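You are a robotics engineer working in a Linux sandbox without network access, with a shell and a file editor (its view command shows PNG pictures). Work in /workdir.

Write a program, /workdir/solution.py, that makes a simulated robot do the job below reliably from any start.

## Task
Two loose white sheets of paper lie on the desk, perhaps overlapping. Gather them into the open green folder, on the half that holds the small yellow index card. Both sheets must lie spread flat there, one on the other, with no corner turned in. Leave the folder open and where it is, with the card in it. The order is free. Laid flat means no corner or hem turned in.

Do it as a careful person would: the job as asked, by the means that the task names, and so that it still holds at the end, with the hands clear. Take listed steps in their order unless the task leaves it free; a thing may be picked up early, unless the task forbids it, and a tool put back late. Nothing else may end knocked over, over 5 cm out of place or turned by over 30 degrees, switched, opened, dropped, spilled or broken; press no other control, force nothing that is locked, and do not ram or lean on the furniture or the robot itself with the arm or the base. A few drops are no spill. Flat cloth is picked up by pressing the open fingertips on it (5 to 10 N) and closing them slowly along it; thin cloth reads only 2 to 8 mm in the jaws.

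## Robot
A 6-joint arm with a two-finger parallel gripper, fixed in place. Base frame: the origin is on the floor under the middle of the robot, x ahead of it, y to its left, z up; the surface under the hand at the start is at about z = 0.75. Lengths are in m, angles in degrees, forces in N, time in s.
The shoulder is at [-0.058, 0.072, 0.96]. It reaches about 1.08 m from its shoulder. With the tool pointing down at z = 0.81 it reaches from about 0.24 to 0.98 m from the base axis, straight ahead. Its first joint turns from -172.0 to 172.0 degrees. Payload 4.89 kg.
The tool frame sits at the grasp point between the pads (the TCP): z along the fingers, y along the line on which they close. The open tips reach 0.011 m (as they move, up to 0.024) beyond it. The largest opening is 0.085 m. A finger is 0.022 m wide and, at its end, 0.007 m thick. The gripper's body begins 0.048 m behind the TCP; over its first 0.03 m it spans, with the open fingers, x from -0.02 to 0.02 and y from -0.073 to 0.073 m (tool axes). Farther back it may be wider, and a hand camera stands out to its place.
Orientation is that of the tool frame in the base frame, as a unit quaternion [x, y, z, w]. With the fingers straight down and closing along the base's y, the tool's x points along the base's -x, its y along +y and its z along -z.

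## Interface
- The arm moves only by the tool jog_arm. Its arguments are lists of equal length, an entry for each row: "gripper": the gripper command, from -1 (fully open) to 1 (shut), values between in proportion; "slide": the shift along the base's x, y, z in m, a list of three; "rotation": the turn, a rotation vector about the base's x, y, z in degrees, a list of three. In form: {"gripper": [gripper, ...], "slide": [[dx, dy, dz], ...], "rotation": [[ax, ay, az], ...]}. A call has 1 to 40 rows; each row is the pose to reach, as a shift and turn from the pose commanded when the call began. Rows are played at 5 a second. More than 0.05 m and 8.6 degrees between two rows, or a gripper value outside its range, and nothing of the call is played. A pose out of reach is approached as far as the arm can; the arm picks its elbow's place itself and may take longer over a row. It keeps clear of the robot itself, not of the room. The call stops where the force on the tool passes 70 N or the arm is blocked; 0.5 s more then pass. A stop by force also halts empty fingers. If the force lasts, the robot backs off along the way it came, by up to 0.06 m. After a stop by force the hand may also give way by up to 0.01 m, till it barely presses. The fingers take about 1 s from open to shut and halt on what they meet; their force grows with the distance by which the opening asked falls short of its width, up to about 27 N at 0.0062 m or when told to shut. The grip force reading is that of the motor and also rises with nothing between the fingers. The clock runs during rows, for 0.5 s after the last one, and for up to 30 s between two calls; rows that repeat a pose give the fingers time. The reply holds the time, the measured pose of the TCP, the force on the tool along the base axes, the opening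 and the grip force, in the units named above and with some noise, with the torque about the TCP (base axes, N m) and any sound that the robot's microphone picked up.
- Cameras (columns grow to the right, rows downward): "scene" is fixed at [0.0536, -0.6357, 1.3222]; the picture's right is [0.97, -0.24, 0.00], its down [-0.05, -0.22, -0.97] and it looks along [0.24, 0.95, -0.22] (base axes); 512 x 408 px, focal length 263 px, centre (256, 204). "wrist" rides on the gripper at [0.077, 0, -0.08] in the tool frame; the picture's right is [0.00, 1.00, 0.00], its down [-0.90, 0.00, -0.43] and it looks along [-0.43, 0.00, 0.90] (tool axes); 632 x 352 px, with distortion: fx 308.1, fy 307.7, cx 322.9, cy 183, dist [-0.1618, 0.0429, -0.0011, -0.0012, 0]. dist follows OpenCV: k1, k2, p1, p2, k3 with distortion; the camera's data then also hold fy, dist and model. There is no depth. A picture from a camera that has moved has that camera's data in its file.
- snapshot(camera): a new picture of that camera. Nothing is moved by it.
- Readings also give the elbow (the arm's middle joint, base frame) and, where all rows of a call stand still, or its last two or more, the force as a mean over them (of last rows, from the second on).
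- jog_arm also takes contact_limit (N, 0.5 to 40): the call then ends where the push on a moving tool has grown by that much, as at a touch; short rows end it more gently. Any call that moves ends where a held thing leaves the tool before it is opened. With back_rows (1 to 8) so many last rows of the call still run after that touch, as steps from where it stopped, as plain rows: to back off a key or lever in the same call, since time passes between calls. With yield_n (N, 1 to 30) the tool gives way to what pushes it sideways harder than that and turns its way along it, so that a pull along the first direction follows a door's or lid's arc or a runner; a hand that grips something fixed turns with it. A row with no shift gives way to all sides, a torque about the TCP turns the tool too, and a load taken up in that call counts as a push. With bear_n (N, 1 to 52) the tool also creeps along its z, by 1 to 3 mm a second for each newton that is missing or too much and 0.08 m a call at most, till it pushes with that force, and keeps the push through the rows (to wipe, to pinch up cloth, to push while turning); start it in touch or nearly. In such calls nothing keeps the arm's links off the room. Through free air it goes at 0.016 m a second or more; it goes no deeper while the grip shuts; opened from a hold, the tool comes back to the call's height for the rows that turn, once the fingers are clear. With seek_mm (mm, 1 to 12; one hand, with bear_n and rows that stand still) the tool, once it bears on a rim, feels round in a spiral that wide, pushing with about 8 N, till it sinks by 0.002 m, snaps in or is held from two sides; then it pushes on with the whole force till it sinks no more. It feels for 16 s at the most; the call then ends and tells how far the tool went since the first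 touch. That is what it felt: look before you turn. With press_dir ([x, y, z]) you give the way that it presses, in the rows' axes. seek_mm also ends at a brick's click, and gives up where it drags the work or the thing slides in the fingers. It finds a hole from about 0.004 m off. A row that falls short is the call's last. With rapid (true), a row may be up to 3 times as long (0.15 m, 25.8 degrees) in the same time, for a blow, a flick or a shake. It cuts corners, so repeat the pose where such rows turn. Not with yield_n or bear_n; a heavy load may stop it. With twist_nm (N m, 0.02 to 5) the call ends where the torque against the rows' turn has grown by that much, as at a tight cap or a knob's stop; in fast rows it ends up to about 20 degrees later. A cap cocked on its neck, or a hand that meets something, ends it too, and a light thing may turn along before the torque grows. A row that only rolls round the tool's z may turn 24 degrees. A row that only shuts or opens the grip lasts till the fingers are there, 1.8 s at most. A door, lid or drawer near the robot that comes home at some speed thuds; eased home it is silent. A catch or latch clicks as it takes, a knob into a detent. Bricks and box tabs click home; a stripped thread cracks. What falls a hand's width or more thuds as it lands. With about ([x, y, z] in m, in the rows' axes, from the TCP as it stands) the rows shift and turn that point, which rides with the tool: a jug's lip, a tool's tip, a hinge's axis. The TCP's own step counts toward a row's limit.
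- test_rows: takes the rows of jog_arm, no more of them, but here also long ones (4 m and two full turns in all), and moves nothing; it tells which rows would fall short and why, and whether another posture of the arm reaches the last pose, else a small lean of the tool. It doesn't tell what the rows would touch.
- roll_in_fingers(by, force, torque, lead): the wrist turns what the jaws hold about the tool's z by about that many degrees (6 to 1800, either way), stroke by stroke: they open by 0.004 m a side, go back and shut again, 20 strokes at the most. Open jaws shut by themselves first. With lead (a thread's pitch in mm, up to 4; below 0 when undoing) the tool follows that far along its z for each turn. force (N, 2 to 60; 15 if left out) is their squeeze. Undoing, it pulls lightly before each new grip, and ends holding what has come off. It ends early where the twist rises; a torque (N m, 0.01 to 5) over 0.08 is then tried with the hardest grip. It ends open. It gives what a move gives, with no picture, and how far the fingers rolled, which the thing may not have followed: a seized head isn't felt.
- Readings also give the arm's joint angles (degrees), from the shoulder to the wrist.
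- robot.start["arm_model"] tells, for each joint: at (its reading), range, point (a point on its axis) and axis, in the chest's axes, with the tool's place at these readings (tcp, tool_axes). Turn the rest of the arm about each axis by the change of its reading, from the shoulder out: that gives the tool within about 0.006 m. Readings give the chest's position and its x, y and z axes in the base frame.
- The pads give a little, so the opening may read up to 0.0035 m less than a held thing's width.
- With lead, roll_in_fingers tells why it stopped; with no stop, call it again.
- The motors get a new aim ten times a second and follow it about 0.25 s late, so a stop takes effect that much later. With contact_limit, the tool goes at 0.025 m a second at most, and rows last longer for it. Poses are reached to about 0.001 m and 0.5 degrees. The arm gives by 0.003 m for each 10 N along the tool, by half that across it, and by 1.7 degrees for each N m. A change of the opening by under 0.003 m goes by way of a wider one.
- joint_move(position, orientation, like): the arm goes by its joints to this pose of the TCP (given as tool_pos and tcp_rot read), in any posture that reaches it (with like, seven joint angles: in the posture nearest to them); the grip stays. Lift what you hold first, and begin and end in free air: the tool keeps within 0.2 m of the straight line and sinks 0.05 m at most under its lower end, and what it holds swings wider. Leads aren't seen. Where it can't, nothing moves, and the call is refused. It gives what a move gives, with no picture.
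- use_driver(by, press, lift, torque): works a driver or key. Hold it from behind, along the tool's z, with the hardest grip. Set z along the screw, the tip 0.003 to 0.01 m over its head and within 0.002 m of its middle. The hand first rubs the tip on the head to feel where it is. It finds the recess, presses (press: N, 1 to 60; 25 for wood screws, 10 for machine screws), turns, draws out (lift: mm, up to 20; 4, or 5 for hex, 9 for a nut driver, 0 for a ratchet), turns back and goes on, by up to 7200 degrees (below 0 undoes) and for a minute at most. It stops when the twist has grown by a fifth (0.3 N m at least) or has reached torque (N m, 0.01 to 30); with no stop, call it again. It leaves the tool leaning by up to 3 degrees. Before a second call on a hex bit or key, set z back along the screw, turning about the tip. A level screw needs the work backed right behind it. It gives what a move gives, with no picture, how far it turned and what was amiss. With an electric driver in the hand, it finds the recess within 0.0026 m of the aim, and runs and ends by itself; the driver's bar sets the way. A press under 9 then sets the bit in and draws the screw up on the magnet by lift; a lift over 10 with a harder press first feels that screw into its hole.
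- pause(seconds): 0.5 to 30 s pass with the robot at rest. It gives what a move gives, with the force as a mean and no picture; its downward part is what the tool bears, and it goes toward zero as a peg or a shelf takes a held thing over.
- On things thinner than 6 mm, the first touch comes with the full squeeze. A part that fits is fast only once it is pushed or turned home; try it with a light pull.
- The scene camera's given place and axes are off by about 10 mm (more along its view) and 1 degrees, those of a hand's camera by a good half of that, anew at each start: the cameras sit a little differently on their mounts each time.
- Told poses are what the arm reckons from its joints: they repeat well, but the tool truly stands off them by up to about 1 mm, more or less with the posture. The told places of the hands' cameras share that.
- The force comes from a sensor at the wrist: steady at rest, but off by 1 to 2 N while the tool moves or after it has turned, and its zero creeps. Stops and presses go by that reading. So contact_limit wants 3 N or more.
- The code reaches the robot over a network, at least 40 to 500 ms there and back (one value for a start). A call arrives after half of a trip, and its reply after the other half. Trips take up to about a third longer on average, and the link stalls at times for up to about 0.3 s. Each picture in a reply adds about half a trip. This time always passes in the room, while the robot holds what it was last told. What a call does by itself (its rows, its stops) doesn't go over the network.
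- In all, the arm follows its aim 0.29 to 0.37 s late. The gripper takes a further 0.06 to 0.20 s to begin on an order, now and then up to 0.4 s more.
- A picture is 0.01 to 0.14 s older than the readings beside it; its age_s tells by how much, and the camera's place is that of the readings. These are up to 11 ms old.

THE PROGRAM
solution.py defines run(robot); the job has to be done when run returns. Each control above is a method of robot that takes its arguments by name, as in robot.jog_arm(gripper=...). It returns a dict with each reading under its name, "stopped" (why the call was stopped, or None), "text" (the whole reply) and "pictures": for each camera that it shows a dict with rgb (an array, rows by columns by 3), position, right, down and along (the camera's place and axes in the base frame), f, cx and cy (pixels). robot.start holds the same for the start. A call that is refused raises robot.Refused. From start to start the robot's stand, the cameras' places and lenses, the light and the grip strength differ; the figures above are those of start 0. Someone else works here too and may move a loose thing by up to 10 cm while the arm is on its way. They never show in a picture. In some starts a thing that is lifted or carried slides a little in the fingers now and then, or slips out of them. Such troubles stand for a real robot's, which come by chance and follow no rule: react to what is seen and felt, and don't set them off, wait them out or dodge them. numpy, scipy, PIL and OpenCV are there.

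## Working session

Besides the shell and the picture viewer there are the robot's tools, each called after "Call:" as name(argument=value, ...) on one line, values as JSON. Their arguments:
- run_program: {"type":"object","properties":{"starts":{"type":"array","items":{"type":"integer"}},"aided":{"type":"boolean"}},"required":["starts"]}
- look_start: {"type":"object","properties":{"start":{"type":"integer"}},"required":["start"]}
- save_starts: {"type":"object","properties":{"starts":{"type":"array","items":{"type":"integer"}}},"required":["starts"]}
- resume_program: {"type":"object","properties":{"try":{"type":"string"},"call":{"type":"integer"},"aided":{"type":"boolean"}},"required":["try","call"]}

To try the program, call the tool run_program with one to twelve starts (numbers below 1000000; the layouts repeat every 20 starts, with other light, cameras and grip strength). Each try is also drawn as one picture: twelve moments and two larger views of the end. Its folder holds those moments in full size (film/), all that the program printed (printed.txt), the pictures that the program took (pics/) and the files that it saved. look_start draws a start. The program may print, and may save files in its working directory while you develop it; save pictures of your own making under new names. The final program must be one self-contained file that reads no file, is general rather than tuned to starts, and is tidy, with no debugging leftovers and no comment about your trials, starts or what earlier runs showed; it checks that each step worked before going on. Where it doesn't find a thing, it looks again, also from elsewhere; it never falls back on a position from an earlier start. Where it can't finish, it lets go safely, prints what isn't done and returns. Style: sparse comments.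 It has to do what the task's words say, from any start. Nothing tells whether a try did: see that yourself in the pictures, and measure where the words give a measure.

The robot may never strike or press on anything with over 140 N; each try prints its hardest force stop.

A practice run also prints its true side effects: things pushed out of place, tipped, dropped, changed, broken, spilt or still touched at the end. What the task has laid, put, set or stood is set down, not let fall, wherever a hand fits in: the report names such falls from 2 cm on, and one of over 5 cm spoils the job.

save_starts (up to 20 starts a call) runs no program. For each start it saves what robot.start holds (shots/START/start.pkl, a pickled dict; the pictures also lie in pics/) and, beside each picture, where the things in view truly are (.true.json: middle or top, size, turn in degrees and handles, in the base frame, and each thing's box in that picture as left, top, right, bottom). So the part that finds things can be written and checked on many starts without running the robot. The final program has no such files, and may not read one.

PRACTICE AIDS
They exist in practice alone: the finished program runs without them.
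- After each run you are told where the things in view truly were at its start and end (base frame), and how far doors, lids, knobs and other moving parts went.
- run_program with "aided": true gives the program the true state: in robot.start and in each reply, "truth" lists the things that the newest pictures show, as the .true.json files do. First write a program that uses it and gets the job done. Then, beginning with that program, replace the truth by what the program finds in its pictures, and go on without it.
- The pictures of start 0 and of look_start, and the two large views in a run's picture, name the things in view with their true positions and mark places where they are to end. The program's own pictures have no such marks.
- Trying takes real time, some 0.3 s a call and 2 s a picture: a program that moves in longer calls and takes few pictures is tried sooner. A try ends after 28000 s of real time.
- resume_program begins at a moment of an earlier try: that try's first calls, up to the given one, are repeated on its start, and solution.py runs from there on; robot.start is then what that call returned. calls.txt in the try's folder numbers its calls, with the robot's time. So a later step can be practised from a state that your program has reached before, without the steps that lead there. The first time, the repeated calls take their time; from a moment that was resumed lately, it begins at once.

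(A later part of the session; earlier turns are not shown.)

```bash
cd /workdir && cat p2_arm.py && cat p3_job.py
```

```text
# ---------- the arm ----------
# A tool pose is (x, y, z, yaw, roll, tilt, grip); with no roll and tilt the fingers point down.

OPEN, AJAR, HALF_OPEN, LOOSE, SHUT = -1.0, -0.2, 0.0, 0.7, 1.0
TRAVEL_HEIGHT = 0.13


def orientation(pose):
    return Rotation.from_euler('ZXY', pose[3:6] + [0, 0, 180], degrees=True)


def upright(point, height, yaw, grip):
    return np.array([point[0], point[1], DESK_Z + height, yaw, 0, 0, grip])


def lifted(pose, height):
    return np.concatenate([pose[:2], [max(pose[2], DESK_Z + height)], pose[3:]])


def between(path, most):
    """Poses along a path that differ by no more than the given steps."""
    poses = []
    for a, b in zip(path, path[1:]):
        poses += list(np.linspace(a, b, 2 + int(np.linalg.norm((b - a) / most)))[1:])
    return poses


class Arm:
    """Moves the tool through absolute poses and raises Trouble where it doesn't arrive."""

    def __init__(self, robot):
        self.robot, self.reply = robot, robot.start
        self.base = np.add(robot.start['arm_model']['point'][0], robot.start['chest position'])[:2]
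        self.pose = upright(self.base, 0, self.azimuth(robot.start['tool_pos']), OPEN)
        self.sync()

    def azimuth(self, point):
        return heading_of(point[:2] - self.base)

    def sync(self):
        angles = Rotation.from_quat(self.reply['tcp_rot']).as_euler('ZXY', degrees=True) - [0, 0, 180]
        self.pose = np.concatenate([self.reply['tool_pos'], nearest_angle(angles, self.pose[3:6]), self.pose[6:]])

    def rows(self, poses):
        undo = orientation(self.pose).inv()
        return {'gripper': [float(p[6]) for p in poses],
                'slide': [(p[:3] - self.pose[:3]).tolist() for p in poses],
                'rotation': [(orientation(p) * undo).as_rotvec(degrees=True).tolist() for p in poses]}

    def reaches(self, *path):
        poses = between([self.pose, *path], [0.3] * 3 + [40] * 3 + [9])
        return 'fall short' not in self.robot.test_rows(**self.rows(poses))['text']

    def move(self, *path, step=0.04, turn=6.0, grip_step=9.0, rest=2, **feel):
        """Plays the path; True where it ended early at the touch that was asked for."""
        poses = between([self.pose, *path], [step] * 3 + [turn] * 3 + [grip_step])
        poses += poses[-1:] * rest
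        for part in np.array_split(np.array(poses), 1 + len(poses) // 28):
            self.reply = self.robot.jog_arm(**self.rows(part), **feel)
            self.pose = part[-1]
            stop = self.reply['stopped'] or ('out of reach' in self.reply['text'] and 'out of reach')
            if not stop and np.linalg.norm(self.pose[:3] - self.reply['tool_pos']) > 0.03:
                stop = 'the tool is not where it was sent'
            if stop or feel:
                self.sync()
            if stop and 'contact_limit' in feel and 'as was asked' in stop:
                return True
            if stop:
                raise Trouble(f'a move fell short ({stop})')
        return False

    def route(self, goal):
        """A way through free air, clear of the desk and of the robot's body."""
        start, end = lifted(self.pose, TRAVEL_HEIGHT), lifted(goal, TRAVEL_HEIGHT)
        middle = (start + end) / 2
        radii = [np.linalg.norm(pose[:2] - self.base) for pose in (start, middle, end)]
        middle[:2] = self.base + unit(self.azimuth(middle)) * max(radii[1], min(radii[0], radii[2], 0.55))
        return start, middle, end, goal

    def travel(self, goal):
        self.move(*self.route(goal))
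        self.sync()

    def press(self, pose, force):
        """Sets the fingertips on the desk under the pose and bears on them."""
        self.travel(lifted(pose, 0.04))
        for _ in range(3):
            if not self.move(pose, step=0.004, rest=0, contact_limit=3):
                raise Trouble('the fingertips met nothing')
            if self.pose[2] < DESK_Z + 0.03:
                self.move(self.pose, bear_n=force)
                return
        raise Trouble('the fingertips met something above the desk')

    def rise(self):
        self.move(lifted(self.pose, 0.035), step=0.005, rest=0)
        self.move(lifted(self.pose, TRAVEL_HEIGHT))

    def holds_paper(self):
        return self.pose[6] == SHUT and 0.0006 < self.reply['opening'] < 0.01

    def picture(self, camera):
        picture = self.robot.snapshot(camera='wrist')['pictures']['wrist']
        return View(camera, picture, self.pose[:3], orientation(self.pose), self.reply['opening'])


# ---------- the job ----------

LANE = 0.13  # sheets are turned with their middle this far from the desk's front edge
PICK_OFFSET = 0.40  # the pick place lies this far to the side, where the slanted hand clears the base
OVERHANG = 0.045
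GRIP_DEPTH = 0.008
SETTLING = 0.006  # a released sheet straightens away from the fingers by this much
SLANT, SKEW = 45.0, 30.0  # the skew keeps the last joint in range at the folder
SPINE = 0.012  # half width of the folder's spine
PADS = np.array([[x, y] for x in (-0.011, 0.011) for y in (-0.029, 0.029)])


def filled(pose, half):
    ticks = [np.linspace(-h, h, 2 + int(h / 0.01)) for h in half]
    return to_world(pose, np.dstack(np.meshgrid(*ticks)).reshape(-1, 2))


def intrusion(route, points, margin):
    """How far the points come within the margin of a sheet that follows the route."""
    return sum(np.maximum(margin - outside(pose, SHEET, points), 0).sum()
               for pose in between(route, [0.02, 0.02, 8]))


def mean_pose(poses):
    return np.mean([np.append(p[:2], nearest_angle(p[2], poses[0][2], 180)) for p in poses], axis=0)


class Job:
    def __init__(self, robot):
        self.arm = Arm(robot)
        self.camera = Camera()
        self.folder = self.folder_half = self.card = self.card_half = None
        self.edge = self.away = self.clutter = self.sheets = None
        self.laid = self.nudges = 0

    # looking

    def look(self, pose):
        self.arm.travel(pose)
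        return self.arm.picture(self.camera)

    def look_at(self, point, yaw, height):
        """A picture with the point in the part that the fingers leave free, the camera at that height."""
        azimuth = self.arm.azimuth(point)
        spot = point[:2] - unit(yaw) * (0.29 * height - 0.077)
        for back in np.arange(0, 0.45, 0.04):
            pose = upright(spot - back * unit(azimuth), height - 0.08, nearest_angle(yaw, azimuth), OPEN)
            if np.linalg.norm(pose[:2] - self.arm.base) < 0.76 and self.arm.reaches(*self.arm.route(pose)):
                return self.look(pose)
        raise Trouble('no place to look from')

    def look_at_folder(self, folder):
        return self.look_at(folder, nearest_angle(folder[2] + 90, self.arm.azimuth(folder), 180), 0.46)

    def sweep(self, radius, offset):
        """Pictures from an arc round the base, as far as the desk goes."""
        def view(azimuth):
            return self.look(upright(self.arm.base + radius * unit(azimuth), 0.45, azimuth, OPEN))

        first = self.arm.azimuth(self.arm.pose) + offset
        views = [view(first)]
        for way in (35, -35):
            for azimuth in first + way * np.arange(1, 5):
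                if (label_map(views, grid(self.arm.base + 0.6 * unit(azimuth), 0.06, 0.02)) >= DESK).mean() < 0.6:
                    break
                views.append(view(azimuth))
        return views

    def measure_folder(self, views):
        """Finds folder and card, and corrects the camera's mounting with them."""
        rough = find_folder(views, self.arm.base)
        if rough is None:
            return
        views += [self.look_at_folder(rough[0][0]), self.look_at(rough[1][0], rough[0][0][2], 0.40)]
        exact = calibrate(views, *rough)
        if exact is not None:
            self.camera.mount, (self.folder, self.folder_half), (card, self.card_half) = exact
            self.card = np.append(to_local(self.folder, card), card[2] - self.folder[2])

    def survey(self):
        """Looks over the whole desk, from other places too while something is missing."""
        views, sheets = [], None
        for radius, offset in ((0.5, 0), (0.57, 17), (0.44, -9)):
            views = self.sweep(radius, offset) + (views if self.folder is not None else [])
            if self.folder is None:
                self.measure_folder(views)
            if self.folder is not None and self.edge is None:
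                self.edge = find_front_edge(views, self.arm.base)
            if self.edge is not None:
                sheets = find_sheets(views, shifted(self.edge, 0.35)) or sheets
            if sheets and (apart(*sheets) > 0.02 or self.laid >= 2):
                break
        for name, thing in (('folder', self.folder), ("desk's edge", self.edge), ('sheets', sheets)):
            if thing is None:
                raise Trouble(f'the {name} could not be found')
        self.sheets = sheets
        self.folder[2] = nearest_angle(self.folder[2], self.edge[2])
        self.away = np.sign(self.folder[2] - self.edge[2])
        points = grid(shifted(self.edge, 0.35), 0.7, 0.015)
        self.clutter = points[opened(label_map(views, points) == OTHER, 2) & (to_local(self.edge, points)[..., 0] > 0.03)]

    def track(self, view, *expected):
        """Updates the sheets that the view shows; the expected ones must be among them."""
        fitted = fit_sheets([view], self.sheets)
        if fitted is None or any(seen_share([view], fitted[i]) < 0.6 for i in expected):
            raise Trouble('a sheet is not where it was expected')
        self.sheets = [new if seen_share([view], new) >= 0.6 else old for new, old in zip(fitted, self.sheets)]

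    def inspect_folder(self):
        view = self.look_at_folder(self.folder)
        folder = fit_folder(view, self.folder, self.folder_half)
        if folder is None or np.linalg.norm(folder[:2] - self.folder[:2]) > 0.03:
            guess = self.folder if folder is None else folder
            view = self.look_at(guess, self.arm.azimuth(guess), 0.5)
            folder = fit_folder(view, guess, self.folder_half)
        if folder is None:
            raise Trouble('the folder is not where it was expected')
        self.folder = folder
        on_it = [i for i in range(2) if outside(folder, self.folder_half, self.sheets[i]) < 0]
        if on_it:
            self.track(view, *on_it)

    # sliding

    def target(self):
        return shifted(self.folder, (self.folder_half[0] + SPINE) / 2)

    def spill(self, sheet):
        """How far the sheet sticks out over the folder's half."""
        half = [(self.folder_half[0] - SPINE) / 2, self.folder_half[1]]
        return outside(self.target(), half, corners(sheet)).max()

    def press_place(self, moving, route):
        """Where on the first sheet of those moving to set the fingertips, or None."""
        sheet, end = route[0], route[-1]
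        card = shifted(self.folder, *self.card)
        best, least = None, np.inf
        for turn in np.arange(-360, 361, 90):
            twist = max(abs(p[2] + turn - self.arm.azimuth(p)) for p in (sheet, end))
            if twist > 125:
                continue
            spots = np.dstack(np.meshgrid(*[np.arange(0.002 - h, h, 0.004) for h in SHEET])).reshape(-1, 2)
            pads = spots[:, None] + to_world(np.array([0, 0, turn]), PADS)
            tips = spots[:, None] + to_world(np.array([0, 0, turn]), PADS * [0, 1])
            at = to_world(sheet, pads)
            usable = np.minimum(*[to_local(self.edge, to_world(p, pads))[..., 0].min(1) for p in (sheet, end)]) > 0.01
            usable &= np.linalg.norm(at - self.arm.base, axis=-1).max(1) < 0.97
            cost = np.linalg.norm(spots, axis=1) + 0.0001 * twist + 0.2 * np.linalg.norm(at[:, 0] - self.arm.base, axis=1)
            for i, other in enumerate(self.sheets):
                if i in moving:
                    usable &= outside(other, SHEET, to_world(sheet, tips)).max(1) < -0.001
                else:
                    gap = outside(other, SHEET, at).min(1)
                    usable &= gap > 0.002
                    cost += 3 * np.maximum(0.015 - gap, 0)
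            cost += 0.2 * (outside(card, self.card_half, at).min(1) < 0.02)
            cost += 0.05 * (outside(self.folder, self.folder_half, at).min(1) < 0)
            cost[~usable] = np.inf
            if cost.min() < least:
                best, least = np.append(spots[cost.argmin()], turn), cost.min()
        return best

    def slide(self, moving, route, force):
        """Drags sheets with the fingertips so that the route's first pose ends at its last."""
        place = self.press_place(moving, route)
        if place is None:
            raise Trouble('no place to press on the sheet')
        hand = [shifted(pose, *place) for pose in [route[0], *between(route, [0.03, 0.03, 10])]]
        self.arm.press(upright(hand[0], 0.012, hand[0][2], HALF_OPEN), force)
        height = self.arm.pose[2] - DESK_Z
        self.arm.move(*[upright(h, height, h[2], HALF_OPEN) for h in hand[1:]], step=0.016, turn=5.5, bear_n=force)
        self.arm.rise()
        for i in moving:
            sheet = self.sheets[i]
            self.sheets[i] = shifted(route[-1], *to_local(route[0], sheet), sheet[2] - route[0][2])

    def route_to(self, moving, goal):
        """A way to the front of the desk and along it that keeps off the other things."""
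        sheet = self.sheets[moving[0]]
        obstacles = [(self.clutter, 0.05, 1), (filled(self.folder, self.folder_half), 0.015, 5)]
        obstacles += [(filled(s, SHEET), 0.015, 1) for i, s in enumerate(self.sheets) if i not in moving]
        routes = []
        for aside in (0, -0.02, 0.02, -0.05, 0.05):
            first = sheet + np.append(aside * unit(self.edge[2] + 90), 0)
            for drift in (0, -0.06, 0.06, -0.15, 0.15):
                lane = to_world(self.edge, [LANE, to_local(self.edge, first)[1] + drift])
                routes.append([sheet, first, np.append(lane, sheet[2]), goal])
        return min(routes, key=lambda r: sum(weight * intrusion(r, at, margin) for at, margin, weight in obstacles)
                   + 0.1 * np.linalg.norm(np.diff(r, axis=0)[:, :2], axis=1).sum())

    def bring_to_edge(self, moving):
        """Slides a sheet until its long side hangs over the desk's edge; gives its pose."""
        for _ in range(5):
            sheet = self.sheets[moving[0]]
            sheet[2] = nearest_angle(sheet[2], self.edge[2], 180)
            goal = shifted(self.edge, SHEET[0] - OVERHANG, self.away * PICK_OFFSET)
            hanging = -to_local(self.edge, corners(sheet)[1:3])[:, 0]
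            if np.abs(hanging - OVERHANG).max() < 0.007 and apart(sheet, goal) < 0.03:
                return sheet
            if apart(sheet, goal) < 0.13:
                self.slide(moving, [sheet, goal], 6)
            else:
                self.slide(moving, self.route_to(moving, shifted(self.edge, LANE, self.away * PICK_OFFSET)), 6)
            view = self.look_at(self.sheets[moving[0]], self.edge[2], 0.38)
            self.track(view, *moving)
            edge = fit_edge([view], self.arm.base, self.edge)
            if edge is None:
                raise Trouble("the desk's edge is not where it was expected")
            self.edge = edge
        raise Trouble('the sheet does not follow the fingertips')

    # carrying

    def slanted(self, place, height, grip):
        """The tool pose at a place whose fingers point along its heading, one above the other."""
        return np.array([*place[:2], DESK_Z + height, place[2] + 90 * self.away, -SLANT * self.away, SKEW, grip])

    def take(self, sheet):
        def at(depth, height, grip):
            return self.slanted(shifted(sheet, depth - SHEET[0]), height, grip)

        self.arm.travel(at(-0.06, 0.04, AJAR))
        self.arm.move(at(-0.055, 0.0065, AJAR), step=0.02)
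        self.arm.move(at(0.022, 0.0065, AJAR), step=0.012)
        self.arm.move(at(0.022, 0.0435, AJAR), step=0.008, rest=0)
        self.arm.move(at(GRIP_DEPTH, 0.0405, SHUT), grip_step=0.16, rest=4)
        if not self.arm.holds_paper():
            raise Trouble('the fingers missed the sheet')

    def release_place(self):
        return shifted(self.target(), GRIP_DEPTH - SHEET[0] - SETTLING)

    def carry_route(self):
        """Places of the gripped edge from the pick place to where the sheet waits beside the folder."""
        entry = shifted(self.release_place(), 0.22, 0.08 * self.away)
        turn_in = self.away * to_local(self.edge, entry)[1] + 0.05
        lane = (0.05, PICK_OFFSET, 0), (0.07, PICK_OFFSET, 45), (0.17, PICK_OFFSET - 0.08, 90), (0.17, turn_in, 90)
        return [shifted(self.edge, depth, self.away * side, self.away * turn) for depth, side, turn in lane] + [entry]

    def carry(self, *poses, step):
        self.arm.move(*poses, step=step, turn=4)
        if not self.arm.holds_paper():
            raise Trouble('the sheet slipped out of the fingers')

    def lay(self):
        *lane, entry = self.carry_route()
        self.carry(*[self.slanted(place, 0.048, SHUT) for place in lane], self.slanted(entry, 0.058, SHUT), step=0.02)
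        self.arm.sync()
        self.arm.picture(self.camera)
        place = self.release_place()
        self.carry(self.slanted(shifted(place, 0.03), 0.048, SHUT), step=0.012)
        self.carry(self.slanted(place, 0.034, SHUT), step=0.006)
        self.let_go()

    def let_go(self):
        """Lowers and frees a held sheet, then draws the hand clear."""
        arm = self.arm
        if abs(arm.pose[4]) > SLANT / 2 and arm.pose[2] < DESK_Z + 0.1:
            place = np.append(arm.pose[:2], arm.pose[3] - 90 * self.away)
            if arm.holds_paper():
                arm.move(self.slanted(place, 0.034, SHUT), step=0.006, rest=0)
            height, grip = arm.pose[2] - DESK_Z, min(arm.pose[6], LOOSE)
            arm.move(self.slanted(place, height, grip), grip_step=0.11)
            arm.move(self.slanted(shifted(place, -0.05), height + 0.008, grip), step=0.008, rest=0)
        arm.rise()

    def fetch(self, index):
        alike = [i for i in range(2) if apart(self.sheets[i], self.sheets[index]) < 0.02]
        moving = sorted(alike, key=lambda i: i != index)
        self.track(self.look_at(self.sheets[index], self.arm.azimuth(self.sheets[index]), 0.48), index)
        self.take(self.bring_to_edge(moving))
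        self.lay()
        self.laid += len(moving)
        self.nudges = 0
        for i in moving:
            self.sheets[i] = self.target()

    def step(self):
        """Does the next thing that the desk's state calls for; False once there is none."""
        if self.sheets is None:
            self.survey()
        self.inspect_folder()
        target = self.target()
        errors = [apart(sheet, target) for sheet in self.sheets]
        placed = [i for i in range(2) if errors[i] < 0.035]
        worse = int(np.argmax(errors))
        if len(placed) == 2 and apart(*self.sheets) > 0.02 and self.press_place([worse], [self.sheets[worse]]) is not None:
            placed.remove(worse)
        if placed and self.nudges < 3:
            middle = mean_pose([self.sheets[i] for i in placed])
            if apart(middle, target) > 0.004 and max(self.spill(self.sheets[i]) for i in placed) > -0.001:
                self.nudges += 1
                self.slide(placed, [middle, np.append(target[:2], nearest_angle(target[2], middle[2], 180))], 3.5)
                return True
        if len(placed) == 2:
            return False
        way = [shifted(place, SHEET[0]) for place in self.carry_route()] + [target]
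        self.fetch(max((i for i in range(2) if i not in placed),
                       key=lambda i: intrusion(way, filled(self.sheets[i], SHEET), 0.06)))
        return True

    def shortcomings(self):
        if self.sheets is None:
            return ['the sheets were not seen on the folder']
        notes = [f'a sheet sticks out of the folder by {100 * self.spill(sheet):.0f} cm'
                 for sheet in self.sheets if self.spill(sheet) > 0.008]
        return notes or (['only one sheet was laid'] if self.laid < 2 else [])


def run(robot):
    job = Job(robot)
    troubles = 0
    for _ in range(30):
        try:
            if not job.step():
                break
        except (Trouble, robot.Refused) as trouble:
            print(f'Setback: {trouble}.')
            troubles += 1
            job.sheets = None
            for _ in range(3):
                with suppress(Trouble, robot.Refused):
                    job.let_go()
                    break
            if troubles == 8:
                break
    notes = job.shortcomings()
    print('Not done: ' + '; '.join(notes) + '.' if notes else 'Both sheets lie in the folder.')
```

```bash
cd /workdir && cat build.sh harness.py rv.py && ls runs | tail -30
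```

```text
#!/bin/bash
cd /workdir
cat p1_vision.py p2_arm.py p3_job.py > final.py
if [ "$1" = dev ]; then cat final.py harness.py $2 > solution.py; else cp final.py solution.py; fi
python3 -c "import ast;ast.parse(open('solution.py').read())" && python3 -m pyflakes final.py 2>/dev/null; wc -l solution.py


# ================= practice harness (not part of the solution) =================
import pickle, time, traceback
_LOG = open('log.txt', 'w'); _TR = []; _LAST = {}
def _log(*a): print(*a, file=_LOG, flush=True)
def _tpose(t):
    c = np.array(t['own_corners']); return np.append(c.mean(0)[:2], heading_of(c[1]-c[0]+c[2]-c[3]))
def _f(p): return '(%.4f %.4f %.1f)' % (p[0], p[1], nearest_angle(p[2], 0, 180))
def _truth(r):
    s = ''
    for t in r.get('truth', []):
        if t['name'] == 'sheet of paper': s += ' S%s top %.3f op %.2f' % (_f(_tpose(t)), t['top_z'], t['lies_open'])
    for t in r.get('truth', []):
        if t['name'] == 'index card': s += ' card %s %s' % (t['centre'][:2], t['yaw'])
        elif t['name'] == 'open folder': s += ' fold %s %s' % (t['top'][:2], t['yaw'])
    return s
class _Proxy:
    def __init__(s, r): s.r = r; s.start = r.start; s.Refused = r.Refused; s.last = r.start; s.n = 0
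    def test_rows(s, **k):
        r = s.r.test_rows(**k); s.n += 1
        if 'short' in r['text']: _log('    test', r['text'][:120])
        return r
    def jog_arm(s, **k):
        r = s.last = s.r.jog_arm(**k); s.n += 1
        _log('    #%d t=%.1f' % (s.n, r['time']), len(k['gripper']), r['tool_pos'], 'F', r['force'], 'op', r['opening'], 'j', [round(x) for x in r['joint angles']],
             {a: b for a, b in k.items() if a not in ('gripper', 'slide', 'rotation')} or '', (r['stopped'] or '')[:70], 'REACH' if 'out of reach' in r['text'] else '',
             [l for l in r['text'].split('\n') if 'sound' in l or 'heard' in l] or '')
        return r
    def snapshot(s, **k):
        r = s.r.snapshot(**k); s.n += 1
        _TR.append((s.n, r['pictures']['wrist'], r.get('truth', []), {k: s.last[k] for k in ('tool_pos', 'tcp_rot', 'opening')}))
        _log('  pic %d #%d' % (len(_TR) - 1, s.n), _truth(r))
        return r
def _wrap(name):
    f = getattr(Job, name)
    def g(self, *a, **k):
        _log(name, [np.round(x, 3).tolist() for x in a if not isinstance(x, View) and name not in ('measure_folder',)])
        try: return f(self, *a, **k)
        except Trouble as e: _log('!! TROUBLE in', name, e); raise
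        finally:
            if name in ('track', 'survey', 'inspect_folder') and self.sheets is not None:
                _log('  est', *[_f(s) for s in self.sheets], 'target', _f(self.target()), 'edge', _f(self.edge))
            _LAST['job'] = self
    setattr(Job, name, g)
for _n in ('survey', 'measure_folder', 'track', 'inspect_folder', 'slide', 'take', 'lay', 'let_go', 'fetch'): _wrap(_n)
_run = run
def run(robot):
    p = _Proxy(robot)
    try: _run(p)
    except Exception: _log(traceback.format_exc()); raise
    finally:
        j = _LAST.get('job')
        pickle.dump({'tr': _TR, 'mount': j.camera.mount if j else None}, open('tr.pkl', 'wb'))
import pickle,sys
exec(open('/workdir/final.py').read())
PAL=np.array([[0,0,0],[70,70,70],[200,170,120],[255,255,255],[0,170,0],[255,220,0]],'u1')
def tpose(t):
    c=np.array(t['own_corners']); e=c[1]-c[0]+c[2]-c[3]
    return np.append(c.mean(0)[:2],heading_of(e))
def dbg(v):
    im=(0.45*v.rgb+0.55*PAL[v.labels]).astype('u1')
    for rays,col in((v.paper_outline(),(255,0,0)),(v.folder_outline(),(0,0,255)),(v.card_outline(),(255,0,255))):
        if len(rays):
            for q in cv2.projectPoints(rays,np.zeros(3),np.zeros(3),v.lens,v.dist)[0][:,0]: cv2.circle(im,(int(round(q[0])),int(round(q[1]))),1,col,-1)
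    return im
def sheet_of(ims,cols,out,sc=0.75):
    ims=[cv2.resize(i,None,fx=sc,fy=sc,interpolation=cv2.INTER_AREA) for i in ims]
    while len(ims)%cols: ims.append(ims[0]*0)
    cv2.imwrite(out,np.vstack([np.hstack(ims[i:i+cols]) for i in range(0,len(ims),cols)])[...,::-1])
def load(run,upto=None):
    d=pickle.load(open(f'/workdir/runs/{run}/tr.pkl','rb')); cam=Camera(); cam.mount=d['mount']
    V=[View(cam,p,np.array(r['tool_pos']),Rotation.from_quat(r['tcp_rot']),r['opening']) for n,p,tr,r in d['tr'][:upto]]
    return d['tr'],V,cam
if __name__=='__main__':
    ims=[]
    for a in sys.argv[2:]:
        run,ks=a.split(':'); TR,V,cam=load(run,1+max(int(k.strip('r')) for k in ks.split(',')))
        for k in ks.split(','):
            ims.append(TR[int(k[:-1])][1]['rgb'] if k[-1]=='r' else dbg(V[int(k)]))
    c=int(sys.argv[1]); sheet_of(ims,c,'/workdir/pics/a.png',min(1,3/c))
002_start2
003_start11
003_start2
003_start8
004_start0
004_start13
004_start16
004_start2
004_start5
004_start7
005_start0
006_start0
006_start1
006_start2
007_start0
007_start1
007_start10
007_start11
007_start3
007_start4
007_start6
007_start7
007_start8
007_start9
008_start11
```

```bash
cd /workdir && ls -la runs/008_start11 runs/007_start11; cat runs/008_start11/printed.txt; tail -30 runs/008_start11/log.txt; ls -la *.py; cat runs/007_start11/log.txt | cut -c1-220
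```

```text
runs/007_start11:
total 14288
drwxr-xr-x  4 agent agent     4096 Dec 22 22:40 .
drwxr-xr-x 27 agent agent     4096 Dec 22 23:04 ..
-rw-r--r--  1 agent agent     2124 Jan  1  1970 calls.txt
drwxr-xr-x  2 agent agent     4096 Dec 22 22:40 film
-rw-r--r--  1 agent agent  1153857 Jan  1  1970 film.png
-rw-r--r--  1 agent agent    13968 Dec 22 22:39 log.txt
drwxr-xr-x  2 agent agent     4096 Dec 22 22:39 pics
-rw-r--r--  1 agent agent       74 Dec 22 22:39 printed.txt
-rw-r--r--  1 agent agent    41894 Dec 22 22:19 solution.py
-rw-r--r--  1 agent agent 13389146 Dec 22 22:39 tr.pkl

runs/008_start11:
total 936
drwxr-xr-x  4 agent agent   4096 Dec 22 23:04 .
drwxr-xr-x 27 agent agent   4096 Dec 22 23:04 ..
-rw-r--r--  1 agent agent     67 Jan  1  1970 calls.txt
drwxr-xr-x  2 agent agent   4096 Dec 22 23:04 film
-rw-r--r--  1 agent agent 890395 Jan  1  1970 film.png
drwxr-xr-x  2 agent agent   4096 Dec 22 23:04 pics
-rw-r--r--  1 agent agent    318 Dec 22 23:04 printed.txt
-rw-r--r--  1 agent agent  39583 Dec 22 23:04 solution.py
would fall short: row 9, 10, 11, 12, 13, 14, 15, 16 (row 9: the arm would meet the robot's body; short by 0.017 m and 2.0 degrees; another posture of the arm reaches the last pose)
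["out of reach, approached as far as the arm can: row 9 (row 9: the arm would meet the robot's body; short by 0.017 m and 2.0 degrees)"]
-rw-r--r-- 1 agent agent   958 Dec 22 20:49 col.py
-rw-r--r-- 1 agent agent  1476 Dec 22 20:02 e1.py
-rw-r--r-- 1 agent agent  2528 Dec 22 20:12 e2.py
-rw-r--r-- 1 agent agent  4641 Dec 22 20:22 e3.py
-rw-r--r-- 1 agent agent   967 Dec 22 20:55 e4.py
-rw-r--r-- 1 agent agent  3034 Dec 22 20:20 explib.py
-rw-r--r-- 1 agent agent 40350 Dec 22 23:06 final.py
-rw-r--r-- 1 agent agent  2811 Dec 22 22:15 harness.py
-rw-r--r-- 1 agent agent   970 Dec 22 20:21 k2.py
-rw-r--r-- 1 agent agent   844 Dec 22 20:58 k3.py
-rw-r--r-- 1 agent agent  1650 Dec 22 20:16 kin.py
-rw-r--r-- 1 agent agent   748 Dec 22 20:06 mont.py
-rw-r--r-- 1 agent agent 19629 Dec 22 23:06 p1_vision.py
-rw-r--r-- 1 agent agent  4492 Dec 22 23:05 p2_arm.py
-rw-r--r-- 1 agent agent 16229 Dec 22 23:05 p3_job.py
-rw-r--r-- 1 agent agent  1514 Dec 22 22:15 rv.py
-rw-r--r-- 1 agent agent  1218 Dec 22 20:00 show.py
-rw-r--r-- 1 agent agent 43161 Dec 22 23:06 solution.py
-rw-r--r-- 1 agent agent   495 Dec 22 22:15 t1.py
-rw-r--r-- 1 agent agent   456 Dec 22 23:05 t2.py
-rw-r--r-- 1 agent agent   937 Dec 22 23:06 t3.py
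-rw-r--r-- 1 agent agent  2666 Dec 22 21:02 tv.py
-rw-r--r-- 1 agent agent   489 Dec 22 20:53 tv0.py
-rw-r--r-- 1 agent agent   849 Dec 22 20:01 viz.py
-rw-r--r-- 1 agent agent   387 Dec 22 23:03 x1.py
survey []
    #1 t=3.1 12 [0.4654, 0.2929, 1.2] F [-0.3, -1.2, -2.5] op 0.0851 j [20, -1, 0, 82, 82, 90, -16]    
  pic 0 #2  S(0.6328 0.4705 -43.0) top 0.752 op 1.00 S(0.7785 0.3235 -42.5) top 0.752 op 1.00 fold [0.372, 0.679] -19.0
    #3 t=7.1 14 [0.2236, 0.4719, 1.2001] F [-0.6, -2.3, -4.2] op 0.0851 j [55, -1, 0, 82, 81, 90, -15]    
  pic 1 #4  S(0.6328 0.4705 -43.0) top 0.752 op 1.00 S(0.7785 0.3235 -42.5) top 0.752 op 1.00 fold [0.372, 0.679] -19.0
    #5 t=11.1 14 [-0.0758, 0.481, 1.2002] F [-1.1, -3.2, -5.1] op 0.0851 j [90, -1, 0, 83, 82, 90, -16]    
  pic 2 #6  S(0.6328 0.4705 -43.0) top 0.752 op 1.00 S(0.7785 0.3235 -42.5) top 0.752 op 1.00 fold [0.372, 0.679] -19.0
    #7 t=14.1 16 [0.1127, 0.3893, 1.1996] F [-1.6, -2.6, -4.2] op 0.0851 j [62, -16, 0, 95, 79, 90, -16]   REACH 
!! TROUBLE in survey a move fell short (out of reach)
let_go []
    #8 t=15.1 1 [0.1124, 0.3895, 1.1996] F [-1.7, -2.6, -4.1] op 0.0851 j [62, -16, 0, 95, 79, 90, -16]    
    #9 t=16.6 3 [0.1124, 0.3895, 1.1996] F [-1.4, -2.8, -4.2] op 0.0851 j [62, -16, 0, 95, 79, 90, -16]    
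survey []
    #10 t=19.0 8 [0.1264, 0.4964, 1.2] F [-1.4, -2.7, -4.2] op 0.0851 j [67, -1, 0, 82, 82, 90, -15]    
  pic 3 #11  S(0.6328 0.4705 -43.0) top 0.752 op 1.00 S(0.7785 0.3235 -42.5) top 0.752 op 1.00 fold [0.372, 0.679] -19.0
    #12 t=22.9 14 [0.3996, 0.3675, 1.2003] F [-0.9, -1.0, -2.9] op 0.0851 j [32, -1, 0, 83, 82, 90, -15]    
  pic 4 #13  S(0.6328 0.4705 -43.0) top 0.752 op 1.00 S(0.7785 0.3235 -42.5) top 0.752 op 1.00 fold [0.372, 0.679] -19.0
    #14 t=27.0 14 [0.5481, 0.1065, 1.1999] F [-0.1, -0.3, -0.8] op 0.0851 j [-3, -1, 0, 82, 82, 90, -16]    
  pic 5 #15  S(0.6328 0.4705 -43.0) top 0.752 op 1.00 S(0.7785 0.3235 -42.5) top 0.752 op 1.00 fold [0.372, 0.679] -19.0
    #16 t=31.0 14 [0.522, -0.1935, 1.2] F [0.5, 1.4, 1.2] op 0.0851 j [-38, -1, 0, 82, 82, 90, -15]    
  pic 6 #17  S(0.6328 0.4705 -43.0) top 0.752 op 1.00 S(0.7785 0.3235 -42.5) top 0.752 op 1.00 fold [0.372, 0.679] -19.0
measure_folder []
    #19 t=35.8 16 [0.3668, 0.266, 1.1627] F [-0.4, -0.9, -1.5] op 0.0851 j [22, -15, 0, 100, 85, 90, -6]    
    #20 t=39.8 16 [0.2327, 0.6626, 1.1296] F [-0.9, -2.6, -4.2] op 0.0851 j [64, 25, 0, 61, 86, 90, -7]    
  pic 7 #21  S(0.6328 0.4705 -43.0) top 0.752 op 1.00 S(0.7785 0.3235 -42.5) top 0.752 op 1.00 fold [0.372, 0.679] -19.0 card [0.372, 0.679] -45.0
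    #23 t=45.2 20 [0.3365, 0.6901, 1.07] F [0.1, 0.5, 1.2] op 0.0851 j [58, 34, 0, 56, 90, 90, 76]    
  pic 8 #24  S(0.6328 0.4705 -43.0) top 0.752 op 1.00 S(0.7785 0.3235 -42.5) top 0.752 op 1.00 fold [0.372, 0.679] -19.0 card [0.372, 0.679] -45.0
  est (0.6327 0.4706 -43.0) (0.7784 0.3231 -42.6) target (0.3724 0.6778 -19.0) edge (0.2279 0.1677 45.0)
inspect_folder []
    #26 t=51.2 20 [0.232, 0.6657, 1.1305] F [-0.4, -2.5, -4.4] op 0.0851 j [64, 26, 0, 60, 86, 90, -6]    
  pic 9 #27  S(0.6328 0.4705 -43.0) top 0.752 op 1.00 S(0.7785 0.3235 -42.5) top 0.752 op 1.00 fold [0.372, 0.679] -19.0 card [0.372, 0.679] -45.0
  est (0.6327 0.4706 -43.0) (0.7784 0.3231 -42.6) target (0.3727 0.6778 -18.9) edge (0.2279 0.1677 45.0)
fetch [0]
    #29 t=55.9 16 [0.585, 0.4306, 1.15] F [-0.7, -1.3, -2.2] op 0.0851 j [28, 25, 0, 58, 83, 90, -12]    
  pic 10 #30  S(0.6328 0.4705 -43.0) top 0.752 op 1.00 S(0.7785 0.3235 -42.5) top 0.752 op 1.00 fold [0.372, 0.679] -19.0
track [0]
  est (0.6328 0.4703 -43.0) (0.7785 0.3236 -42.6) target (0.3727 0.6778 -18.9) edge (0.2279 0.1677 45.0)
slide [[0], [[0.633, 0.47, -42.975], [0.619, 0.484, -42.975], [0.357, 0.223, -42.975], [0.603, -0.023, 44.962]], 6]
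    #31 t=61.6 22 [0.6351, 0.4713, 0.7897] F [0.6, 1.7, 2.2] op 0.0424 j [29, 46, 0, 78, 125, 90, 72]    
    #32 t=63.7 7 [0.6346, 0.4707, 0.7729] F [-0.1, 0.1, 1.2] op 0.0424 j [29, 48, 0, 78, 126, 90, 72] {'contact_limit': 3} stopped in row 7: the force on the tool changed by as much as was aske  
    #33 t=65.1 3 [0.6349, 0.4708, 0.7728] F [-0.6, -0.6, 6.2] op 0.0424 j [29, 48, 0, 78, 126, 90, 72] {'bear_n': 6}   
    #34 t=70.0 20 [0.4401, 0.3043, 0.7729] F [1.0, 1.5, 7.7] op 0.0428 j [23, 23, 0, 126, 149, 90, 66] {'bear_n': 6}   
    #35 t=74.8 20 [0.4559, 0.1255, 0.7728] F [-2.1, -0.2, 6.6] op 0.0428 j [-1, 17, 0, 137, 154, 90, 6] {'bear_n': 6}   
    #36 t=79.6 20 [0.602, -0.0217, 0.7727] F [-2.8, -1.7, 5.0] op 0.0431 j [-17, 28, 0, 117, 145, 90, -61] {'bear_n': 6}   
    #37 t=81.0 3 [0.6009, -0.0221, 0.781] F [-0.9, -2.9, -5.3] op 0.0424 j [-17, 27, 0, 117, 144, 90, -62]    
    #38 t=82.9 5 [0.6006, -0.0223, 0.8763] F [-1.2, -3.6, -4.8] op 0.0424 j [-17, 16, 0, 113, 130, 90, -62]    
    #40 t=86.0 10 [0.5783, -0.0468, 1.0461] F [-0.9, -2.8, -4.7] op 0.0851 j [-20, 3, 0, 101, 104, 90, -65]    
  pic 11 #41  S(0.6020 -0.0243 44.3) top 0.751 op 1.00 S(0.7785 0.3235 -42.5) top 0.751 op 1.00 fold [0.372, 0.679] -19.0
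track [0]
  est (0.6022 -0.0244 44.4) (0.7781 0.3229 -42.4) target (0.3727 0.6778 -18.9) edge (0.2279 0.1677 45.0)
slide [[0], [[0.602, -0.024, 44.412], [0.553, -0.072, 45.056]], 6]
    #42 t=91.6 22 [0.6019, -0.0234, 0.7899] F [0.3, 0.1, 0.8] op 0.0424 j [-17, 26, 0, 116, 142, 90, 29]    
    #43 t=93.6 7 [0.6027, -0.0226, 0.7728] F [-0.1, -0.1, 0.8] op 0.0428 j [-17, 28, 0, 117, 145, 90, 29] {'contact_limit': 3} stopped in row 7: the force on the tool changed by as much as was aske  
    #44 t=95.1 3 [0.6027, -0.0225, 0.7727] F [-1.3, 0.4, 7.1] op 0.0428 j [-17, 28, 0, 117, 145, 90, 29] {'bear_n': 6}   
    #45 t=97.5 8 [0.5534, -0.0704, 0.7727] F [1.7, 1.4, 5.9] op 0.0431 j [-24, 24, 0, 124, 149, 90, 21] {'bear_n': 6}   
    #46 t=99.0 3 [0.5521, -0.0705, 0.7826] F [0.2, -0.2, -1.2] op 0.0428 j [-24, 23, 0, 124, 147, 90, 21]    
    #47 t=100.8 5 [0.5514, -0.0703, 0.8773] F [-0.3, -0.3, -0.8] op 0.0428 j [-24, 11, 0, 120, 131, 90, 21]    
    #49 t=105.8 20 [0.5284, -0.0953, 1.0482] F [-1.4, -3.3, -6.2] op 0.0851 j [-28, -3, 0, 107, 104, 90, -73]    
  pic 12 #50  S(0.5527 -0.0720 44.9) top 0.751 op 1.00 S(0.7785 0.3235 -42.5) top 0.751 op 1.00 fold [0.372, 0.679] -19.0
track [0]
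  est (0.5525 -0.0722 44.9) (0.7781 0.3229 -42.4) target (0.3727 0.6778 -18.9) edge (0.2278 0.1681 45.1)
take [[0.552, -0.072, 44.889]]
    #51 t=112.2 26 [0.4357, -0.189, 0.7893] F [0.9, -2.1, -2.1] op 0.0511 j [-62, 29, 0, 115, 98, 64, -41]    
    #52 t=113.9 4 [0.4391, -0.1847, 0.7561] F [0.8, -2.5, -2.3] op 0.0511 j [-61, 34, 0, 116, 103, 63, -41]    
    #53 t=116.6 9 [0.4937, -0.1311, 0.756] F [0.3, -2.3, -2.2] op 0.0511 j [-53, 34, 0, 116, 107, 57, -34]    
    #54 t=118.4 5 [0.4938, -0.1307, 0.7934] F [1.0, -2.4, -2.8] op 0.0511 j [-53, 29, 0, 116, 102, 57, -34]    
    #55 t=121.7 12 [0.484, -0.14, 0.7901] F [1.3, -1.9, -2.3] op 0.0015 j [-54, 30, 0, 116, 101, 58, -35]    
lay []
    #56 t=127.2 23 [0.566, -0.0071, 0.7982] F [1.8, -0.2, 1.3] op 0.0015 j [-36, 42, 0, 147, 226, 50, 76]    
    #57 t=132.6 23 [0.354, 0.2804, 0.7982] F [2.0, 0.3, 1.6] op 0.0015 j [46, 44, 0, 149, 232, 128, 154]    
    #58 t=137.8 22 [0.4577, 0.5639, 0.8082] F [1.0, -0.4, 1.1] op 0.0015 j [52, 48, 0, 111, 205, 115, 138]    
  pic 13 #59  S(0.5508 0.5318 -20.4) top 0.804 op 0.97 S(0.7785 0.3235 -42.5) top 0.751 op 1.00 fold [0.372, 0.679] -19.0 card [0.372, 0.679] -45.0
    #60 t=143.0 20 [0.3032, 0.7022, 0.7981] F [1.7, -0.1, 0.6] op 0.0015 j [72, 53, 0, 95, 187, 129, 154]    
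    #61 t=145.5 8 [0.2754, 0.7112, 0.7833] F [1.8, -0.1, 1.4] op 0.0015 j [75, 55, 0, 94, 186, 130, 157]    
let_go []
    #62 t=146.5 1 [0.2754, 0.7113, 0.7833] F [1.6, -0.1, 1.3] op 0.0015 j [75, 55, 0, 94, 186, 130, 157]    
    #63 t=148.3 5 [0.2755, 0.7113, 0.7834] F [1.6, -0.3, 0.9] op 0.0131 j [75, 55, 0, 94, 186, 130, 157]    
    #64 t=150.5 7 [0.2273, 0.7273, 0.7919] F [1.7, -0.1, 0.8] op 0.0131 j [80, 54, 0, 92, 180, 133, 162]    
    #65 t=151.6 1 [0.2275, 0.7273, 0.7919] F [1.7, -0.1, 1.0] op 0.0131 j [79, 54, 0, 92, 180, 133, 162]    
    #66 t=153.4 5 [0.2272, 0.7276, 0.8801] F [1.3, -0.2, 0.1] op 0.0131 j [79, 45, 0, 93, 172, 133, 162]    
inspect_folder []
    #68 t=158.6 18 [0.2306, 0.695, 1.0128] F [-0.3, -1.8, -3.2] op 0.0511 j [59, 22, 0, 90, 128, 70, 72]    
    #69 t=163.1 18 [0.2331, 0.6663, 1.1299] F [-1.5, -3.6, -7.5] op 0.0832 j [64, 26, 0, 60, 86, 90, -7]    
  pic 14 #70  S(0.3725 0.6793 -19.6) top 0.754 op 1.00 S(0.7785 0.3235 -42.5) top 0.751 op 1.00 fold [0.372, 0.679] -19.0 card [0.372, 0.679] -45.0
track [0]
  est (0.3728 0.6791 -19.5) (0.7781 0.3229 -42.4) target (0.3725 0.6775 -19.0) edge (0.2270 0.1672 45.0)
  est (0.3728 0.6791 -19.5) (0.7781 0.3229 -42.4) target (0.3725 0.6775 -19.0) edge (0.2270 0.1672 45.0)
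fetch [1]
    #72 t=168.9 22 [0.7208, 0.2974, 1.1498] F [-1.4, -2.0, -4.4] op 0.0832 j [14, 32, 0, 47, 79, 90, -11]    
  pic 15 #73  S(0.3725 0.6793 -19.6) top 0.754 op 1.00 S(0.7785 0.3235 -42.5) top 0.751 op 1.00 fold [0.372, 0.679] -19.0
track [1]
  est (0.3728 0.6791 -19.5) (0.7788 0.3235 -42.5) target (0.3725 0.6775 -19.0) edge (0.2270 0.1672 45.0)
slide [[1], [[0.779, 0.323, -42.463], [0.793, 0.309, -42.463], [0.573, 0.005, -42.463], [0.602, -0.024, 45.024]], 6]
    #74 t=174.3 20 [0.7807, 0.3239, 0.7898] F [-0.1, -0.2, -0.6] op 0.0424 j [14, 52, 0, 67, 119, 90, 57]    
    #75 t=176.4 7 [0.7815, 0.3242, 0.7729] F [-0.1, 0.0, 0.8] op 0.0424 j [14, 54, 0, 67, 120, 90, 57] {'contact_limit': 3} stopped in row 7: the force on the tool changed by as much as was aske  
    #76 t=177.8 3 [0.7812, 0.3241, 0.7728] F [0.5, 0.2, 5.6] op 0.0428 j [14, 53, 0, 67, 120, 90, 57] {'bear_n': 6}   
    #77 t=183.5 24 [0.609, 0.0521, 0.7726] F [0.7, 1.7, 7.1] op 0.0431 j [-9, 29, 0, 115, 144, 90, 34] {'bear_n': 6}   
    #78 t=189.1 24 [0.6015, -0.0219, 0.7727] F [-1.9, -2.0, 6.7] op 0.0431 j [-17, 28, 0, 117, 145, 90, -62] {'bear_n': 6}   
    #79 t=190.6 3 [0.6006, -0.0215, 0.7805] F [-1.2, -3.0, -5.4] op 0.0424 j [-17, 27, 0, 117, 144, 90, -62]    
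    #80 t=192.5 5 [0.6005, -0.0216, 0.8755] F [-1.4, -2.5, -5.3] op 0.0424 j [-17, 17, 0, 113, 129, 90, -62]    
    #82 t=195.6 10 [0.5774, -0.0475, 1.0454] F [-1.4, -3.1, -5.3] op 0.0851 j [-20, 3, 0, 101, 104, 90, -65]    
  pic 16 #83  S(0.3725 0.6793 -19.6) top 0.754 op 1.00 S(0.6022 -0.0245 44.7) top 0.751 op 1.00 fold [0.372, 0.679] -19.0
track [1]
  est (0.3728 0.6791 -19.5) (0.6024 -0.0242 44.8) target (0.3725 0.6775 -19.0) edge (0.2270 0.1672 45.0)
slide [[1], [[0.602, -0.024, 44.755], [0.554, -0.072, 45.044]], 6]
    #84 t=201.3 22 [0.6019, -0.0218, 0.7903] F [0.3, 0.0, 0.2] op 0.0424 j [-17, 26, 0, 116, 142, 90, 29]    
    #85 t=203.4 8 [0.6028, -0.022, 0.7728] F [-0.4, 0.3, 0.2] op 0.0424 j [-17, 28, 0, 116, 144, 90, 29] {'contact_limit': 3} stopped in row 7: the force on the tool changed by as much as was aske  
    #86 t=204.9 3 [0.603, -0.022, 0.7727] F [-1.4, 0.8, 7.2] op 0.0428 j [-17, 28, 0, 116, 145, 90, 29] {'bear_n': 6}   
    #87 t=207.3 8 [0.5537, -0.0706, 0.7728] F [0.3, 0.9, 6.9] op 0.0428 j [-24, 24, 0, 124, 148, 90, 22] {'bear_n': 6}   
    #88 t=208.7 3 [0.5526, -0.0708, 0.7818] F [-0.7, 0.3, -0.7] op 0.0424 j [-24, 23, 0, 124, 147, 90, 21]    
    #89 t=210.5 5 [0.5523, -0.0706, 0.8772] F [-0.6, 0.4, -0.4] op 0.0424 j [-24, 11, 0, 120, 131, 90, 21]    
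    #91 t=215.6 20 [0.5291, -0.0954, 1.0468] F [-2.0, -2.7, -5.3] op 0.0851 j [-28, -3, 0, 107, 104, 90, -73]    
  pic 17 #92  S(0.3725 0.6793 -19.6) top 0.754 op 1.00 S(0.5530 -0.0730 44.6) top 0.751 op 1.00 fold [0.372, 0.679] -19.0
track [1]
  est (0.3728 0.6791 -19.5) (0.5527 -0.0731 44.7) target (0.3725 0.6775 -19.0) edge (0.2281 0.1683 45.0)
take [[0.553, -0.073, 44.714]]
    #93 t=222.0 26 [0.4358, -0.1896, 0.7906] F [0.4, -2.0, -1.4] op 0.0507 j [-62, 29, 0, 115, 98, 64, -41]    
    #94 t=223.6 4 [0.4388, -0.1852, 0.7565] F [0.4, -2.1, -1.0] op 0.0507 j [-61, 34, 0, 116, 102, 63, -40]    
    #95 t=226.2 9 [0.4938, -0.1307, 0.7562] F [0.5, -2.5, -1.9] op 0.0507 j [-53, 34, 0, 116, 106, 57, -34]    
    #96 t=228.0 5 [0.4936, -0.1311, 0.7937] F [0.6, -2.0, -2.2] op 0.0507 j [-53, 29, 0, 116, 102, 57, -33]    
    #97 t=231.2 12 [0.4834, -0.1403, 0.7904] F [0.8, -2.0, -1.5] op 0.0015 j [-54, 30, 0, 116, 101, 58, -35]    
lay []
    #98 t=236.7 23 [0.5654, -0.0058, 0.798] F [0.8, -0.1, 1.4] op 0.0015 j [-36, 43, 0, 147, 228, 50, 77]    
    #99 t=242.1 23 [0.3536, 0.2812, 0.798] F [0.9, 0.4, 2.7] op 0.0015 j [46, 44, 0, 148, 231, 129, 155]    
    #100 t=247.3 22 [0.4567, 0.5642, 0.8078] F [1.1, -0.6, 1.6] op 0.0015 j [52, 48, 0, 111, 206, 115, 137]    
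  pic 18 #101  S(0.3725 0.6793 -19.6) top 0.754 op 1.00 S(0.5493 0.5312 -20.8) top 0.804 op 0.97 fold [0.372, 0.679] -19.0 card [0.372, 0.679] -45.0
    #102 t=252.4 20 [0.3036, 0.7014, 0.7978] F [1.2, -0.3, 1.6] op 0.0015 j [72, 53, 0, 95, 186, 128, 155]    
    #103 t=254.8 8 [0.2754, 0.7109, 0.7841] F [1.4, 0.2, 1.6] op 0.0015 j [75, 54, 0, 94, 185, 130, 158]    
let_go []
    #104 t=255.8 1 [0.2754, 0.7109, 0.7841] F [1.3, 0.2, 1.6] op 0.0015 j [75, 54, 0, 94, 185, 130, 158]    
    #105 t=257.7 5 [0.2754, 0.7109, 0.7841] F [1.4, 0.1, 1.5] op 0.0131 j [75, 54, 0, 94, 185, 130, 158]    
    #106 t=259.9 7 [0.2277, 0.7278, 0.7921] F [1.4, -0.2, 1.4] op 0.0131 j [79, 54, 0, 92, 179, 133, 163]    
    #107 t=260.9 1 [0.228, 0.7278, 0.7921] F [1.3, -0.1, 1.4] op 0.0131 j [79, 54, 0, 92, 179, 133, 163]    
    #108 t=262.8 5 [0.2276, 0.7274, 0.8803] F [0.9, 0.1, 1.0] op 0.0131 j [79, 45, 0, 93, 170, 133, 163]    
inspect_folder []
    #110 t=267.5 18 [0.2306, 0.6949, 1.0126] F [-0.4, -1.9, -3.1] op 0.0517 j [59, 22, 0, 90, 128, 70, 72]    
    #111 t=271.9 18 [0.2327, 0.6664, 1.1301] F [-2.3, -3.6, -6.8] op 0.0832 j [64, 26, 0, 60, 86, 90, -6]    
  pic 19 #112  S(0.3713 0.6797 -19.0) top 0.754 op 1.00 S(0.3710 0.6775 -20.1) top 0.755 op 1.00 fold [0.372, 0.679] -19.0 card [0.371, 0.679] -45.0
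track [0, 1]
  est (0.3718 0.6774 -20.5) (0.3712 0.6794 -18.6) target (0.3722 0.6771 -19.1) edge (0.2271 0.1674 45.0)
  est (0.3718 0.6774 -20.5) (0.3712 0.6794 -18.6) target (0.3722 0.6771 -19.1) edge (0.2271 0.1674 45.0)tail: cannot open 'runs/008_start11/log.txt' for reading: No such file or directory
```

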